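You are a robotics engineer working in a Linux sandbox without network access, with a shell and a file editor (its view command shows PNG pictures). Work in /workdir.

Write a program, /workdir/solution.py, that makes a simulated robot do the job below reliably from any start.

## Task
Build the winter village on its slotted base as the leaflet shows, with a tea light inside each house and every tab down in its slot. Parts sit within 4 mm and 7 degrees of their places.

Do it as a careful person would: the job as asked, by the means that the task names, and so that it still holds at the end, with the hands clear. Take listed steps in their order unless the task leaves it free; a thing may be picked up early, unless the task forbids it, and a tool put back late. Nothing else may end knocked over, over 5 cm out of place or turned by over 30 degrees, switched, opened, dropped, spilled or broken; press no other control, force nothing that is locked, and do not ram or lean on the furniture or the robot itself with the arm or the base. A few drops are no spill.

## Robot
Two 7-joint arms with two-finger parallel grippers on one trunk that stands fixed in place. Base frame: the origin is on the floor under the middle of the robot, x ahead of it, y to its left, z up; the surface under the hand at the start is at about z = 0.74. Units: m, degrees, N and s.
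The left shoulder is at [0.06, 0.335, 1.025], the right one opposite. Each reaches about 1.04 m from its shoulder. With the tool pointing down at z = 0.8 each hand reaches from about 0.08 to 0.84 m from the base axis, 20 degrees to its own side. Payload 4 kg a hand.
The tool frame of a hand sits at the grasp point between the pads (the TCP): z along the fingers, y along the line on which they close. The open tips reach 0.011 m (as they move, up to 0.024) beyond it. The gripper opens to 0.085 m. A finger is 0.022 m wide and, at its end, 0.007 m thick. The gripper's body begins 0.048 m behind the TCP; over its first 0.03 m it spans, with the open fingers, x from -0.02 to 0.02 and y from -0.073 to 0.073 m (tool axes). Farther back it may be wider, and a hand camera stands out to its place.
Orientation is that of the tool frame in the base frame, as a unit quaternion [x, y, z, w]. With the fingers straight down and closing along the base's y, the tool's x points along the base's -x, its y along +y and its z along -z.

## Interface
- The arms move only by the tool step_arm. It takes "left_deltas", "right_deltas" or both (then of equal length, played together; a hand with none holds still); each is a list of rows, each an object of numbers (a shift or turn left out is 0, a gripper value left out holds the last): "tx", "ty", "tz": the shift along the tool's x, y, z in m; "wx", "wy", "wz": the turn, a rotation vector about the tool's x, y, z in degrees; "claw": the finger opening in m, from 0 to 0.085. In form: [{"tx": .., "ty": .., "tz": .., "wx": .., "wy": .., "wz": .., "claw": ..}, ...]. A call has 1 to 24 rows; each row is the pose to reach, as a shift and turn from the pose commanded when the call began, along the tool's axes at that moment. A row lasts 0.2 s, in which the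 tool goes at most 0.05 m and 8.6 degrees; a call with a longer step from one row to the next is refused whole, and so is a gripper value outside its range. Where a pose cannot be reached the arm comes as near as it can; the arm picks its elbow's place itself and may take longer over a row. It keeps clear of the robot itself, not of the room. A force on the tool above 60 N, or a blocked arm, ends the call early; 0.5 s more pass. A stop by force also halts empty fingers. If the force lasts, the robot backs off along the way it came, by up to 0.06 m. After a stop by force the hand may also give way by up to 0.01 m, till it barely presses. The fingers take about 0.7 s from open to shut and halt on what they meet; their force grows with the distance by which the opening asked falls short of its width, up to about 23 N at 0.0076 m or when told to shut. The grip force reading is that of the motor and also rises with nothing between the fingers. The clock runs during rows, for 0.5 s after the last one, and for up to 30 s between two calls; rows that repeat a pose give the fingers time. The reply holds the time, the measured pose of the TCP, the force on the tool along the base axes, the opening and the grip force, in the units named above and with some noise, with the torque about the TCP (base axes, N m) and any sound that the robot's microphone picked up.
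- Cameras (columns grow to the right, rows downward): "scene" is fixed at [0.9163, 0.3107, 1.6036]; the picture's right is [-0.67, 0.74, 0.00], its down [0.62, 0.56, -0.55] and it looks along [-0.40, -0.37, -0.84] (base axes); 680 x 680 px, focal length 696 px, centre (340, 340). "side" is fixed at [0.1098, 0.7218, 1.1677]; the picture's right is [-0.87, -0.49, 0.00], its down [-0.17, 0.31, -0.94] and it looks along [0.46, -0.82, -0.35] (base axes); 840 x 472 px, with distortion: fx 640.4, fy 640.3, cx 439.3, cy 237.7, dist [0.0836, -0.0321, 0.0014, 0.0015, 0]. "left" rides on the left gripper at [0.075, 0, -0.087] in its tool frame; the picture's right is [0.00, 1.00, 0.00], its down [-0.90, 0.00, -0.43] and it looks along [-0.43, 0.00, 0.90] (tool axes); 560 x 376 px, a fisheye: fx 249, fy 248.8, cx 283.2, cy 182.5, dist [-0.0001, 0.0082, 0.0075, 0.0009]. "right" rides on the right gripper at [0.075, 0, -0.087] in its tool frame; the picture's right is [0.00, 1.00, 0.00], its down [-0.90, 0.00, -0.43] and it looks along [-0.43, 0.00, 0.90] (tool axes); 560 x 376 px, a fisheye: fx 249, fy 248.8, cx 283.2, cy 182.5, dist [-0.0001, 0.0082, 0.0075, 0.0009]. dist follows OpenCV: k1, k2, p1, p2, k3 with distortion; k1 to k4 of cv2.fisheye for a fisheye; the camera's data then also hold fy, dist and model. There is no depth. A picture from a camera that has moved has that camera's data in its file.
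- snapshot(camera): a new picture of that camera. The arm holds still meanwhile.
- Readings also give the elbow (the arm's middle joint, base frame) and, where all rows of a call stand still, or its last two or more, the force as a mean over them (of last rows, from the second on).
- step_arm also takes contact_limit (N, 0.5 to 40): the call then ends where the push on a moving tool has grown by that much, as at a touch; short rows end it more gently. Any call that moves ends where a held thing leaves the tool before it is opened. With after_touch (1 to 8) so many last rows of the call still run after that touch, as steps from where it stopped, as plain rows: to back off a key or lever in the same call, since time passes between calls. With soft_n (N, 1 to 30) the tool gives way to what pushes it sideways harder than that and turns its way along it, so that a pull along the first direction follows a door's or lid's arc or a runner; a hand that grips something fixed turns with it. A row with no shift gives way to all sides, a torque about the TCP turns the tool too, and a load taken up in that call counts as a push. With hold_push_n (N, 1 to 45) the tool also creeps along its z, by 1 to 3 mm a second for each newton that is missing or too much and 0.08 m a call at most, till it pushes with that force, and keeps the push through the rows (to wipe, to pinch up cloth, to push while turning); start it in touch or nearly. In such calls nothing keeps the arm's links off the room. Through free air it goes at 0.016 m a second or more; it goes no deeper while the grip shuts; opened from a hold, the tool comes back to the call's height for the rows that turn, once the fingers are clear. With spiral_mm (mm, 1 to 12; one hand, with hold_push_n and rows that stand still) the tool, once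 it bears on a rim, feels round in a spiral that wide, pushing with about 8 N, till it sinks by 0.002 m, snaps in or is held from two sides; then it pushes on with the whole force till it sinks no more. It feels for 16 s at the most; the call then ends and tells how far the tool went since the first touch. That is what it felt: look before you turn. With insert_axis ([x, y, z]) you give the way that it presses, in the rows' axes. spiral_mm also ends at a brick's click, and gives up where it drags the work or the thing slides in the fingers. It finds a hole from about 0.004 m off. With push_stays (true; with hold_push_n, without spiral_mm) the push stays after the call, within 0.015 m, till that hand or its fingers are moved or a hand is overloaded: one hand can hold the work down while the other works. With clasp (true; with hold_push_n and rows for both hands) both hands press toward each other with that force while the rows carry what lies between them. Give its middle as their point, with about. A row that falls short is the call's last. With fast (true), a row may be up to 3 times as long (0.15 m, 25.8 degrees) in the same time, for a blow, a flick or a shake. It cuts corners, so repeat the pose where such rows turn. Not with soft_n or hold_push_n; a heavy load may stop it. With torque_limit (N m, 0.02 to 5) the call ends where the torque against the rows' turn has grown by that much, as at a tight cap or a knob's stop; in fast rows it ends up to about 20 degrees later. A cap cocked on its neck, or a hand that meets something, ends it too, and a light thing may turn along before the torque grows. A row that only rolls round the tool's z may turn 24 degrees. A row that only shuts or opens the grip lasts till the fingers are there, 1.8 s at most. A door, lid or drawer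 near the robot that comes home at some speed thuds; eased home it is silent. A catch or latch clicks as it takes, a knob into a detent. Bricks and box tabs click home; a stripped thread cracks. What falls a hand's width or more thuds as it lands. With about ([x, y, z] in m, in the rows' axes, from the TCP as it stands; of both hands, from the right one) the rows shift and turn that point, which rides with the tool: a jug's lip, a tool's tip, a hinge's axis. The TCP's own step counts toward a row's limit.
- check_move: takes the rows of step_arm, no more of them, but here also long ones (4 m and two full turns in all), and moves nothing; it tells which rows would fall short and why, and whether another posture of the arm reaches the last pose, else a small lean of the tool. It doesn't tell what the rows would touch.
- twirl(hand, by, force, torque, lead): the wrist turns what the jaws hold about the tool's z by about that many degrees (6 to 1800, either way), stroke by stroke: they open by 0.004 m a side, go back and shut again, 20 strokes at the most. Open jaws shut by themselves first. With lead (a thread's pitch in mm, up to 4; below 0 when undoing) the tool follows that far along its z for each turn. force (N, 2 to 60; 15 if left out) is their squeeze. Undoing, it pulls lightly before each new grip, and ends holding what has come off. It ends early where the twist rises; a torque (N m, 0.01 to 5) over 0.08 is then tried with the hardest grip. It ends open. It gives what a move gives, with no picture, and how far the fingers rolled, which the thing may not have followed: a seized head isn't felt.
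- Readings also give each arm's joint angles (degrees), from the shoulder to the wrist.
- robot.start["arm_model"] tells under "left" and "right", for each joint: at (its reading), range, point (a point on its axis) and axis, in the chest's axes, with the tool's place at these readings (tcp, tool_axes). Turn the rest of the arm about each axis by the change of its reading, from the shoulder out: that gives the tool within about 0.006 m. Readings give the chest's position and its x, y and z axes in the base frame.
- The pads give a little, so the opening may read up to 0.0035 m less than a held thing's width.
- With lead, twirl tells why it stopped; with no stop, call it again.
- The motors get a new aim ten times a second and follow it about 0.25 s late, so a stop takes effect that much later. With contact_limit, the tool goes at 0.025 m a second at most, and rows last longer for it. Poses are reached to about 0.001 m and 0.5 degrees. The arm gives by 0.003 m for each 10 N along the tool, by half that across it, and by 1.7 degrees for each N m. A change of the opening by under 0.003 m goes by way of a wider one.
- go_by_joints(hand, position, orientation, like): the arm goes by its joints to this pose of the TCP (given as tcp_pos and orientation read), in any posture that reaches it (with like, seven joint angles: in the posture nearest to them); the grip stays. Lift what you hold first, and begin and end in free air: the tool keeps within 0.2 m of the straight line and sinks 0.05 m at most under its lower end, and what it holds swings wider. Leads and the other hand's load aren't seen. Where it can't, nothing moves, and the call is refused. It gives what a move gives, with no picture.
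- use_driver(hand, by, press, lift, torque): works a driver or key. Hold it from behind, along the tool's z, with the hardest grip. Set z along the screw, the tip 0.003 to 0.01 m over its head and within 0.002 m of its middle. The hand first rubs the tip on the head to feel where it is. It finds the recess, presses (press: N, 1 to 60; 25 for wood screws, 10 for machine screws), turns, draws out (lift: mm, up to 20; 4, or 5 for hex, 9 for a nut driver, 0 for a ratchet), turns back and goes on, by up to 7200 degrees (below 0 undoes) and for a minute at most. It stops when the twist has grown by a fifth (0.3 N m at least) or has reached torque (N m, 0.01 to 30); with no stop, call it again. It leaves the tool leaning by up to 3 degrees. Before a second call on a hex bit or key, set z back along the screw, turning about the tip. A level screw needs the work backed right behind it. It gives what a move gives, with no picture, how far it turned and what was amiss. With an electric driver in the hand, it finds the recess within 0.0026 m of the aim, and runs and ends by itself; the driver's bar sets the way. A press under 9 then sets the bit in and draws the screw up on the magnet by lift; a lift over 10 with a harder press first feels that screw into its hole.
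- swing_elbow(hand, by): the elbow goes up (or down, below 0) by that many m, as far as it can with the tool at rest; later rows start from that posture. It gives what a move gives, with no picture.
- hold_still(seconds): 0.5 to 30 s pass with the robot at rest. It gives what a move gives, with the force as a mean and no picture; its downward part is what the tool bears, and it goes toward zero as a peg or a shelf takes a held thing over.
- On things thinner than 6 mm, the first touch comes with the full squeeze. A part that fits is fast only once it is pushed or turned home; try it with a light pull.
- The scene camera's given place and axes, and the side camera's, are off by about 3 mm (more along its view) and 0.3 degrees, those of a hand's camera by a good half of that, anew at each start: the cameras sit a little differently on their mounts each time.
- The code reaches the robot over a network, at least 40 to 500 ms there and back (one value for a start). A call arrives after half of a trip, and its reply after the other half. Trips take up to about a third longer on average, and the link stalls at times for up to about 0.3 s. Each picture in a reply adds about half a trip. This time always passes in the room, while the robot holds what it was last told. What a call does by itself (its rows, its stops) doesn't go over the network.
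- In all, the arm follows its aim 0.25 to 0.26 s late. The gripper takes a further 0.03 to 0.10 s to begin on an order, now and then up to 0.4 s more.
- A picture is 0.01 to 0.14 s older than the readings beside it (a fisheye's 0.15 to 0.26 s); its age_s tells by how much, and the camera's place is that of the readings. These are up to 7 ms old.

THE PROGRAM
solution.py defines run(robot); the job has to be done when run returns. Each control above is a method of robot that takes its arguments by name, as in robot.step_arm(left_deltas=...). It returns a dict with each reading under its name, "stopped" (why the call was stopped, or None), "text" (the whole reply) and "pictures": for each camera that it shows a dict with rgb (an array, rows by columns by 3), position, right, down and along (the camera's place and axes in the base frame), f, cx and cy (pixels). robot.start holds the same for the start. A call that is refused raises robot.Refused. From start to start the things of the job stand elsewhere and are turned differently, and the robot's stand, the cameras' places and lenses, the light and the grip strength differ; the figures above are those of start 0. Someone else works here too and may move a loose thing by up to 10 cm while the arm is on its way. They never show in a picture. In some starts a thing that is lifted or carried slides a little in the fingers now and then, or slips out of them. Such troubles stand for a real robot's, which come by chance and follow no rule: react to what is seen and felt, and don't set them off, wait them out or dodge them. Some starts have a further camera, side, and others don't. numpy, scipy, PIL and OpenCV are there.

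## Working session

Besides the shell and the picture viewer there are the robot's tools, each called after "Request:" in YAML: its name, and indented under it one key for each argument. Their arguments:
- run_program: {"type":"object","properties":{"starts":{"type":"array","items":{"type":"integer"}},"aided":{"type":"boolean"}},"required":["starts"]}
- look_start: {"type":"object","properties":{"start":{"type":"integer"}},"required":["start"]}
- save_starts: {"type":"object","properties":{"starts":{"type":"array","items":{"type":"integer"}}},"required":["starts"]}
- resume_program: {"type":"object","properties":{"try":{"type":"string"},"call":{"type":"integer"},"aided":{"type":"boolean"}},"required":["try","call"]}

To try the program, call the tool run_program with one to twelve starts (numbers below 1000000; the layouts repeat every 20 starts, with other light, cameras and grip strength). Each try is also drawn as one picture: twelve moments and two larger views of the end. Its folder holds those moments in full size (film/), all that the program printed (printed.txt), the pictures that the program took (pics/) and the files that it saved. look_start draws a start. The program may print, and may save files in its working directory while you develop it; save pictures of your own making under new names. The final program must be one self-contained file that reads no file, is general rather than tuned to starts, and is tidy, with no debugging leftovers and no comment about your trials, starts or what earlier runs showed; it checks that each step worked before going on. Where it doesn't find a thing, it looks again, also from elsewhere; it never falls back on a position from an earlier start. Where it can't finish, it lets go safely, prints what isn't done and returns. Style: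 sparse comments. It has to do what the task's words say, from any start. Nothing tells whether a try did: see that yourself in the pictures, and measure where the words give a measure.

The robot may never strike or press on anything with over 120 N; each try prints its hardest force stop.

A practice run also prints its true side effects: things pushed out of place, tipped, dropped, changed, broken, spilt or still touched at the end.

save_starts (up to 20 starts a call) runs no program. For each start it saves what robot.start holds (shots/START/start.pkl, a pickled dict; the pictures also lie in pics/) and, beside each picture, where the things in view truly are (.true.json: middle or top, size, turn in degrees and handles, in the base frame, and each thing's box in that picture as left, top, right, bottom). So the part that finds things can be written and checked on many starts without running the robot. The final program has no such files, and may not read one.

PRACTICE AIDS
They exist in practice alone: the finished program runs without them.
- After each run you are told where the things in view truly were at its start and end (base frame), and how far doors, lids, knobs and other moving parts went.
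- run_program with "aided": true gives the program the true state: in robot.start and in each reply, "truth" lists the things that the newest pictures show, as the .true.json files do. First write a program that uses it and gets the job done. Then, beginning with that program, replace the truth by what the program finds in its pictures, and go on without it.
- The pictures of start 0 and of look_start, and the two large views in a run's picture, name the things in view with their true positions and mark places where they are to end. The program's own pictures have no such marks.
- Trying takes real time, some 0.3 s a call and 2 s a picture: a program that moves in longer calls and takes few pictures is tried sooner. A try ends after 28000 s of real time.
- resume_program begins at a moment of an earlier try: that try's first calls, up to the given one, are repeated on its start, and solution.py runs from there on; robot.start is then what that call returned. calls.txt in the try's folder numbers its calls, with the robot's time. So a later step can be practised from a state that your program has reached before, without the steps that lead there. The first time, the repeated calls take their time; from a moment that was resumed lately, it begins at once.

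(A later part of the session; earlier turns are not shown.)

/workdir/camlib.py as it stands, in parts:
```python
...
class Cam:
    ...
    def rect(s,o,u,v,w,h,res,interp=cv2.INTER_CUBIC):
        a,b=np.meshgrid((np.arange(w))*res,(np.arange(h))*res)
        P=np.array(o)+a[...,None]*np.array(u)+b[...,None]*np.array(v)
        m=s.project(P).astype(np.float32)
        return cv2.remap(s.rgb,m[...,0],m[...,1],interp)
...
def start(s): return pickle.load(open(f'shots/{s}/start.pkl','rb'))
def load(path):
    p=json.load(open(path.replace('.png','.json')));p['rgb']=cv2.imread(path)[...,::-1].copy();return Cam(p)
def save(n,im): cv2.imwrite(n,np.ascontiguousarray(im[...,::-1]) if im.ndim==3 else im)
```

```bash
cd /workdir; ls runs; head -1 $(ls -d runs/* | tail -1)/log.txt | sed "s/'truth': \[.*\], 'pictures'/TRUTH/" | cut -c1-1500; for D in $(ls -d runs/* | tail -4); do tail -n +2 $D/log.txt | sed 's/array//g' | cut -c1-130; done
```

```text
002_start0
003_start4
004_start6
005_start6
006_start6
007_start13
007_start2
007_start5
007_start8
{'stopped': None, 'text': 'left hand would fall short: row 2, 3 (row 2: joint 4 at its end (1 is at the shoulder); short by 0.048 m and 0.0 degrees; no clear posture reaches the last pose from here)', 'left hand would fall short': 'row 2, 3 (row 2: joint 4 at its end (1 is at the shoulder); short by 0.048 m and 0.0 degrees; no clear posture reaches the last pose from here)', TRUTH: {}}
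[-52.5, 54.9, -76.9, 124.0, 46.1, 24.4, 123.4]
[-48.3, 84.2, -82.8, 90.0, 29.9, 64.5, 149.5]
[48.7, 13.3, 19.3, 142.2, 16.1, -9.2, 116.5]
[-13.3, 42.0, -55.1, 118.7, 45.7, 7.2, 100.7]
[-28.8, 83.0, -81.5, 91.8, 34.3, 47.4, 135.0]
[69.8, 25.4, 16.5, 120.0, 58.3, 10.1, 51.9]
bear 0.003 [-40.2, 42.0, -72.3, 128.4, -10.6, -0.5, 172.9] []
teal side wall 0.0026 [-29.3, 38.1, -68.1, 126.0, -0.4, -3.4, 155.3] [(([-0.001,  0.   , -0.041]), 0, 0.002)]
tall fir crown 0.0027 [-19.5, 33.3, -64.2, 121.3, -3.4, -2.0, 150.5] [(([-0.   ,  0.001, -0.052]), 0, -0.002)]
blue gable wall 0.0031 [-42.5, 40.6, -74.9, 127.6, 6.2, 2.2, 154.7] [(([-0.01 , -0.012, -0.043]), 0, -0.003)]
short fir foot 0.003 [-28.4, 38.6, -66.8, 126.6, 4.7, -4.7, 150.8] [(([ 0.   , -0.002, -0.037]), 0, -0.003)]
blue side wall 0.0026 [-14.8, 38.2, -58.3, 124.3, 2.6, -9.8, 148.1] [(([ 0.001,  0.   , -0.032]), 0, -0.001)]
fence 0.0025 [-54.7, 49.8, -75.9, 130.2, 22.4, 6.0, 151.6] []
teal gable wall 0.0029 [-68.9, 51.8, -90.1, 124.6, 21.0, 23.3, 152.5] [(([-0.001, -0.   , -0.053]), 0, 0.001)]
tall fir foot 0.0001 [-75.0, 58.9, -92.0, 122.9, 26.8, 30.5, 153.5] []
short fir crown 0.0027 [-58.1, 49.3, -82.6, 128.3, 28.0, 11.6, 143.0] [(([-0.005, -0.001, -0.039]), 1, -0.005)]
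[-52.2, 55.0, -76.9, 123.9, 46.0, 24.5, 123.5]
[-48.5, 84.1, -82.8, 90.2, 29.9, 64.3, 149.4]
[48.0, 13.6, 18.4, 141.8, 15.2, -9.0, 117.5]
[-13.1, 41.9, -54.9, 118.5, 42.4, 7.2, 103.9]
[-29.1, 83.2, -81.6, 92.3, 34.8, 46.7, 134.7]
[70.8, 25.3, 17.3, 119.9, 56.3, 10.1, 54.1]
bear 0.0032 [-39.9, 41.9, -72.0, 128.1, -11.8, -0.3, 173.7] []
teal side wall 0.0028 [-28.8, 38.2, -67.4, 125.8, 2.8, -3.4, 152.0] [(([-0.   ,  0.   , -0.041]), 0, 0.0)]
tall fir crown 0.0027 [-18.6, 33.6, -63.3, 120.9, -0.3, -2.0, 147.2] [(([-0.001, -0.001, -0.052]), 0, 0.001)]
blue gable wall 0.0028 [-41.3, 40.8, -74.0, 127.4, 9.1, 1.7, 151.5] [(([-0.008, -0.014, -0.044]), 0, -0.002)]
short fir foot 0.0 [-28.3, 38.6, -66.4, 126.2, 7.6, -4.2, 147.8] []
blue side wall 0.0027 [-15.1, 37.9, -58.1, 123.9, 5.4, -9.0, 145.1] [(([-0.001, -0.   , -0.032]), 0, 0.0)]
fence 0.0026 [-54.9, 50.4, -75.9, 130.0, 22.0, 6.4, 152.7] []
teal gable wall 0.0026 [-69.2, 52.2, -90.1, 124.1, 20.4, 24.2, 153.7] [(([ 0.002,  0.001, -0.053]), 0, -0.001)]
tall fir foot 0.0028 [-75.0, 59.8, -92.2, 122.3, 27.4, 31.6, 153.5] [(([-0.001, -0.002, -0.049]), 0, -0.002)]
short fir crown 0.0028 [-58.2, 50.0, -82.8, 128.0, 28.8, 12.2, 142.8] [(([-0.002, -0.001, -0.042]), 1, 0.0)]
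[-52.1, 54.0, -76.4, 123.8, 43.2, 24.2, 125.6]
[-48.3, 84.0, -82.7, 90.0, 29.7, 64.3, 149.7]
[48.4, 13.2, 18.5, 142.0, 14.3, -8.7, 118.0]
[-11.8, 41.0, -53.3, 118.6, 39.2, 6.2, 106.4]
[-28.6, 82.3, -80.4, 92.3, 33.2, 45.6, 135.9]
[72.7, 26.0, 20.6, 119.8, 51.2, 8.7, 58.8]
bear 0.0033 [-38.2, 42.0, -70.7, 128.3, -11.3, -1.6, 172.9] []
teal side wall 0.0026 [-29.2, 38.2, -68.3, 126.0, -13.5, -3.2, 168.1] [(([ 0.001,  0.   , -0.04 ]), 0, 0.001)]
tall fir crown 0.0026 [-18.5, 33.3, -63.6, 121.0, -16.4, -2.0, 162.9] [(([-0.001,  0.001, -0.052]), 0, 0.0)]
blue gable wall 0.0027 [-41.6, 39.8, -74.3, 127.6, -6.4, 1.9, 166.4] [(([-0.012, -0.015, -0.042]), 0, 0.001)]
short fir foot 0.0027 [-28.4, 38.2, -67.1, 126.2, 3.2, -4.1, 151.6] [(([-0.   , -0.003, -0.036]), 1, 0.008)]
blue side wall 0.0026 [-14.7, 37.7, -58.6, 124.0, 1.1, -9.2, 148.9] [(([ 0.001,  0.   , -0.033]), 0, -0.002)]
fence 0.0027 [-55.3, 49.6, -76.5, 130.8, 22.7, 5.8, 151.2] []
teal gable wall 0.0027 [-68.4, 52.0, -90.0, 124.2, 21.4, 23.4, 152.1] [(([ 0.001, -0.001, -0.054]), 1, -0.002)]
tall fir foot 0.0061 [-74.3, 59.3, -91.3, 122.7, 27.3, 30.2, 153.6] [(([ 0.001, -0.   , -0.057]), 0, -0.012)]
short fir crown 0.003 [-58.0, 49.9, -82.6, 127.7, 28.3, 12.1, 143.2] [(([ 0.002, -0.   , -0.04 ]), 0, 0.001)]
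[-17.4, 40.2, -53.7, 120.7, 13.2, 6.1, 136.1]
[-30.0, 73.2, -68.2, 92.5, 12.0, 44.7, 154.5]
[79.5, 24.9, 32.9, 124.5, 3.3, 3.1, 108.5]
[133.7, -89.7, 68.9, 127.5, 83.5, 67.8, 86.5]
[135.2, -106.2, 67.5, 94.1, 59.2, 82.3, 124.3]
[161.4, -58.2, 83.3, 140.3, 99.4, 74.2, 34.4]
bear 0.0031 [112.3, -81.5, 70.3, 129.2, 68.1, 48.0, 111.5] []
teal side wall 0.0026 [119.0, -75.6, 72.6, 130.8, 74.3, 42.1, 99.9] [(([-0.   ,  0.001, -0.041]), 0, 0.0)]
tall fir crown 0.0027 [126.0, -68.9, 73.2, 129.8, 77.8, 38.7, 89.5] [(([ 0.   ,  0.001, -0.052]), 0, 0.0)]
blue gable wall 0.0029 [112.1, -80.6, 68.0, 128.4, 65.9, 49.3, 111.7] [(([-0.01 , -0.014, -0.044]), 0, -0.001)]
short fir foot 0.0001 [119.0, -75.9, 73.2, 131.2, 75.2, 41.7, 99.6] []
blue side wall 0.0028 [127.1, -72.2, 79.2, 133.1, 88.4, 36.3, 84.1] [(([-0.003,  0.001, -0.034]), 0, 0.0)]
fence 0.0028 [-20.5, 41.3, -61.9, 126.4, -6.0, -10.0, 160.9] []
teal gable wall 0.0026 [-38.6, 36.4, -74.7, 125.0, -3.5, 3.7, 159.0] [(([ 0.001, -0.001, -0.06 ]), 1, -0.006)]
tall fir foot 0.0028 [-48.7, 41.8, -78.7, 127.2, 10.9, 6.5, 152.1] [(([-0.   , -0.001, -0.046]), 0, -0.001)]
short fir crown 0.0027 [-22.6, 36.7, -63.5, 124.8, 7.6, -5.1, 144.3] [(([ 0.   ,  0.   , -0.039]), 0, -0.001)]
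```

```bash
cd /workdir
python3 -c "
from camlib import *
from scipy.spatial.transform import Rotation as Rot
for s in range(20):
    d=start(s);print(s,np.round(d['left_joint angles']).astype(int),np.round(d['right_joint angles']).astype(int))
D=pickle.load(open('runs/007_start2/data.pkl','rb'))
for d in D[:22]:
    h=d['hand'];c=Cam(d['pic']);r=d['r'];p=np.array(r[h+'_tcp_pos']);R=Rot.from_quat(r[h+'_orientation']).as_matrix()
    print(h,np.round(R.T@(c.pos-p)*1e3,1))
D=pickle.load(open('runs/007_start5/data.pkl','rb'))
ims=[d['pic']['rgb'] for d in D]
save('v/a.png',np.vstack([np.hstack([ims[i] for i in r]) for r in ((0,1,8),(23,26,29),(32,31,44))]))
"
```

```text
0 [ -2  13 -31  89   7  80 151] [-27  32 -68  80  29  87 141]
1 [  15   26   44   90  -18   72 -148] [  1  33 -37  76  20  78 142]
2 [-38  33 -72  92  32  78 142] [ -6  32 -45  74  22  83 142]
3 [-48  35 -86  92  35  86 141] [ 20  23 -21  71   8  87 140]
4 [-14  33 -52  83  26  77 141] [-25  29 -61  82  25  83 145]
5 [-31  26 -62  82  22  86 150] [ -4  32 -41  78  21  77 143]
6 [-33  25 -64  80  22  89 150] [-10  30 -48  76  22  83 144]
7 [ 23  37 -18  52  10  92 144] [  26   22   51   91  -18   75 -152]
8 [ 21  24 -20  69   8  88 140] [120 -40  77  94  39  95 137]
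9 [ -1  32 -41  72  21  83 142] [-33  33 -73  86  32  84 140]
10 [ 20  23 -18  79   7  80 142] [-30  36 -73  85  34  84 137]
11 [ -1  20 -38  87  12  78 142] [ -2  18 -37  86  11  80 144]
12 [  1  17 -33  86   9  79 146] [-33  32 -66  92  29  75 143]
13 [-35  38 -69  80  35  86 148] [-17  29 -53  80  23  82 145]
14 [ -4  18 -40  84  11  82 144] [-22  33 -62  81  29  84 140]
15 [ 21  28 -21  82  10  72 137] [-40  30 -76  84  29  89 145]
16 [ -4  20 -42  86  14  80 141] [-25  32 -61  88  28  77 141]
17 [-26  28 -61  80  25  86 146] [-19  30 -56  79  25  83 144]
18 [-10  13 -39  90   9  80 150] [ -4  19 -42  85  13  81 142]
19 [  35   36   71   86  -34   82 -143] [ 19  23 -21  78   8  80 140]
left [ 76.    0.8 -86.7]
left [ 75.1   0.7 -86.7]
left [ 75.4   1.1 -86.5]
left [ 76.2   0.7 -86.8]
left [ 75.9   0.8 -86.6]
left [ 74.6   0.4 -86.5]
left [ 74.6  -0.3 -86.4]
left [ 74.3   0.2 -86.5]
left [ 75.3   0.8 -87.5]
left [ 75.3   1.2 -87.4]
left [ 75.7   1.  -87.1]
right [ 74.8  -0.1 -87.9]
right [ 74.7  -0.2 -87.7]
right [ 75.   -0.1 -88. ]
right [ 74.7  -0.2 -88.6]
right [ 74.5  -0.3 -88. ]
right [ 75.1  -0.1 -87.5]
right [ 75.2  -0.1 -87.8]
right [ 75.2   0.7 -87.8]
right [ 75.    0.7 -87.7]
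right [ 75.    0.1 -87.4]
right [ 74.6  -0.  -87.5]
```

View /workdir/v/a.png

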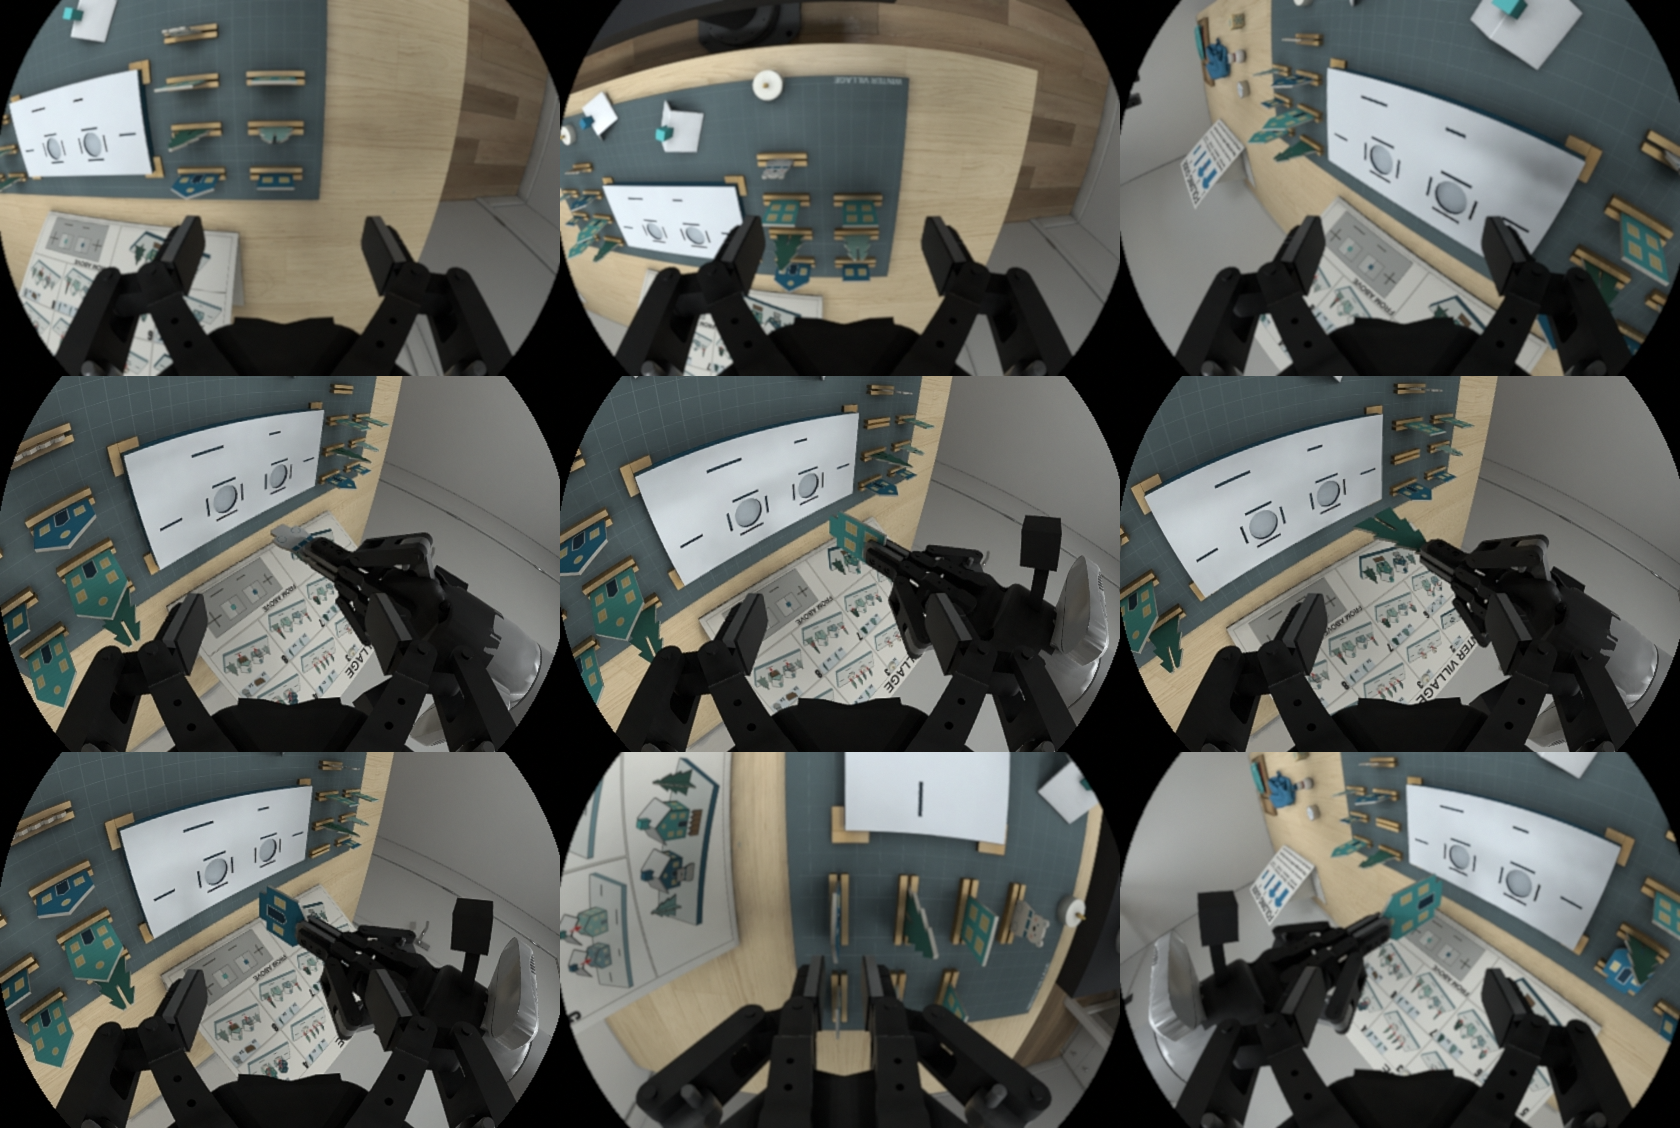

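```bash
cd /workdir; python3 -c "
from camlib import *
from scipy.spatial.transform import Rotation as Rot
for s in (2,5,8,13):
  D=pickle.load(open(f'runs/007_start{s}/data.pkl','rb'));out=[]
  for i,d in enumerate(D):
    if d['tag']!='held':continue
    h=D[i-1]['hand'];g=d['grip'];r=d['r'];f=lambda r:(np.array(r[h+'_tcp_pos']),Rot.from_quat(r[h+'_orientation']).as_matrix())
    def rel(T,r):
        p,R=f(r);c=[R.T@(np.array(t['centre'])-p) for t in T if t['name']==d['name']]
        return min(c,key=np.linalg.norm) if c else None
    a=rel(D[i-1]['truth'],g);b=rel(d['truth'],r)
    if a is not None and b is not None: out.append(np.round((b-a)*1e3).astype(int)[[0,2]].tolist())
  print(s,out)
  for h in ('left','right'):
    o=[]
    for d in D:
      if d['hand']==h and d['tag'] in('cal','survey'):
        c=Cam(d['pic']);o.append(np.median(c.rect(d['K']+[-0.06,-0.13,0.766],[1,0,0],[0,1,0],12,26,0.01).reshape(-1,3),0).astype(int).tolist())
    print('  ',h,o[::2])
D=pickle.load(open(f'runs/007_start8/data.pkl','rb'))
ims=[]
for i,y0 in ((12,-0.37),(1,0.17)):
    d=D[i];c=Cam(d['pic'])
    ims.append(np.hstack([c.rect(d['K']+[x,y0,0.85],[0,1,0],[0,0,-1],500,270,0.0004) for x in (-0.1,-0.04,0.02,0.08)]))
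for i,y0 in ((11,-0.37),(0,0.17)):
    d=D[i];c=Cam(d['pic'])
    ims.append(np.hstack([c.rect(d['K']+[x,y0,0.85],[0,1,0],[0,0,-1],500,270,0.0004) for x in (0.02,0.08)]+[c.rect(d['K']+[x,y0-.04,0.756],[0,1,0],[1,0,0],500,270,0.0004) for x in (-0.12,0)]))
save('v/a.png',np.vstack(ims))
"; grep -n "" runs/007_start8/calls.txt | sed -n '118,128p'
```

```text
2 [[0, 0], [0, 0], [-1, 0], [2, 110], [0, 0], [1, -1], [0, 1], [0, 1]]
   left [[234, 242, 244], [191, 197, 198], [199, 205, 206], [186, 191, 192], [218, 225, 227], [207, 213, 215]]
   right [[190, 205, 212], [192, 207, 214], [170, 183, 190], [175, 189, 195], [191, 206, 212], [192, 207, 214]]
5 [[0, 0], [0, 0], [0, -1], [-1, -1], [0, 0], [0, 0], [0, 0], [0, 0]]
   left [[224, 234, 241], [168, 175, 180], [164, 172, 177], [175, 183, 187], [192, 201, 207], [195, 203, 209]]
   right [[206, 214, 217], [173, 179, 182], [175, 182, 185], [208, 215, 218], [209, 217, 221], [210, 218, 221]]
8 [[0, 0], [0, 0], [0, 0], [-161, 131], [0, 1], [0, 4], [0, 0], [0, -1]]
   left [[252, 253, 255], [203, 205, 208], [214, 216, 219], [176, 178, 179], [254, 254, 254], [229, 231, 234]]
   right [[208, 219, 227], [226, 236, 246], [177, 186, 194], [191, 201, 210], [205, 215, 223], [193, 202, 211]]
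13 [[0, 0], [-1, 0], [0, 0], [0, 0], [0, 0], [0, -1], [-270, 107], [0, 0]]
   left [[242, 241, 240], [193, 191, 189], [214, 212, 211], [191, 189, 188], [218, 217, 217], [213, 213, 211]]
   right [[220, 223, 226], [204, 207, 209], [183, 186, 188], [192, 194, 197], [204, 207, 209], [213, 216, 218]]
118:118 172.7 s step_arm
119:119 173.9 s step_arm
120:120 174.1 s snapshot
121:121 174.3 s snapshot
122:122 176.3 s step_arm
123:123 177.7 s step_arm
124:124 179.3 s step_arm
125:125 180.3 s step_arm
126:126 181.8 s step_arm
127:127 183.6 s step_arm
128:128 185.1 s step_arm
```

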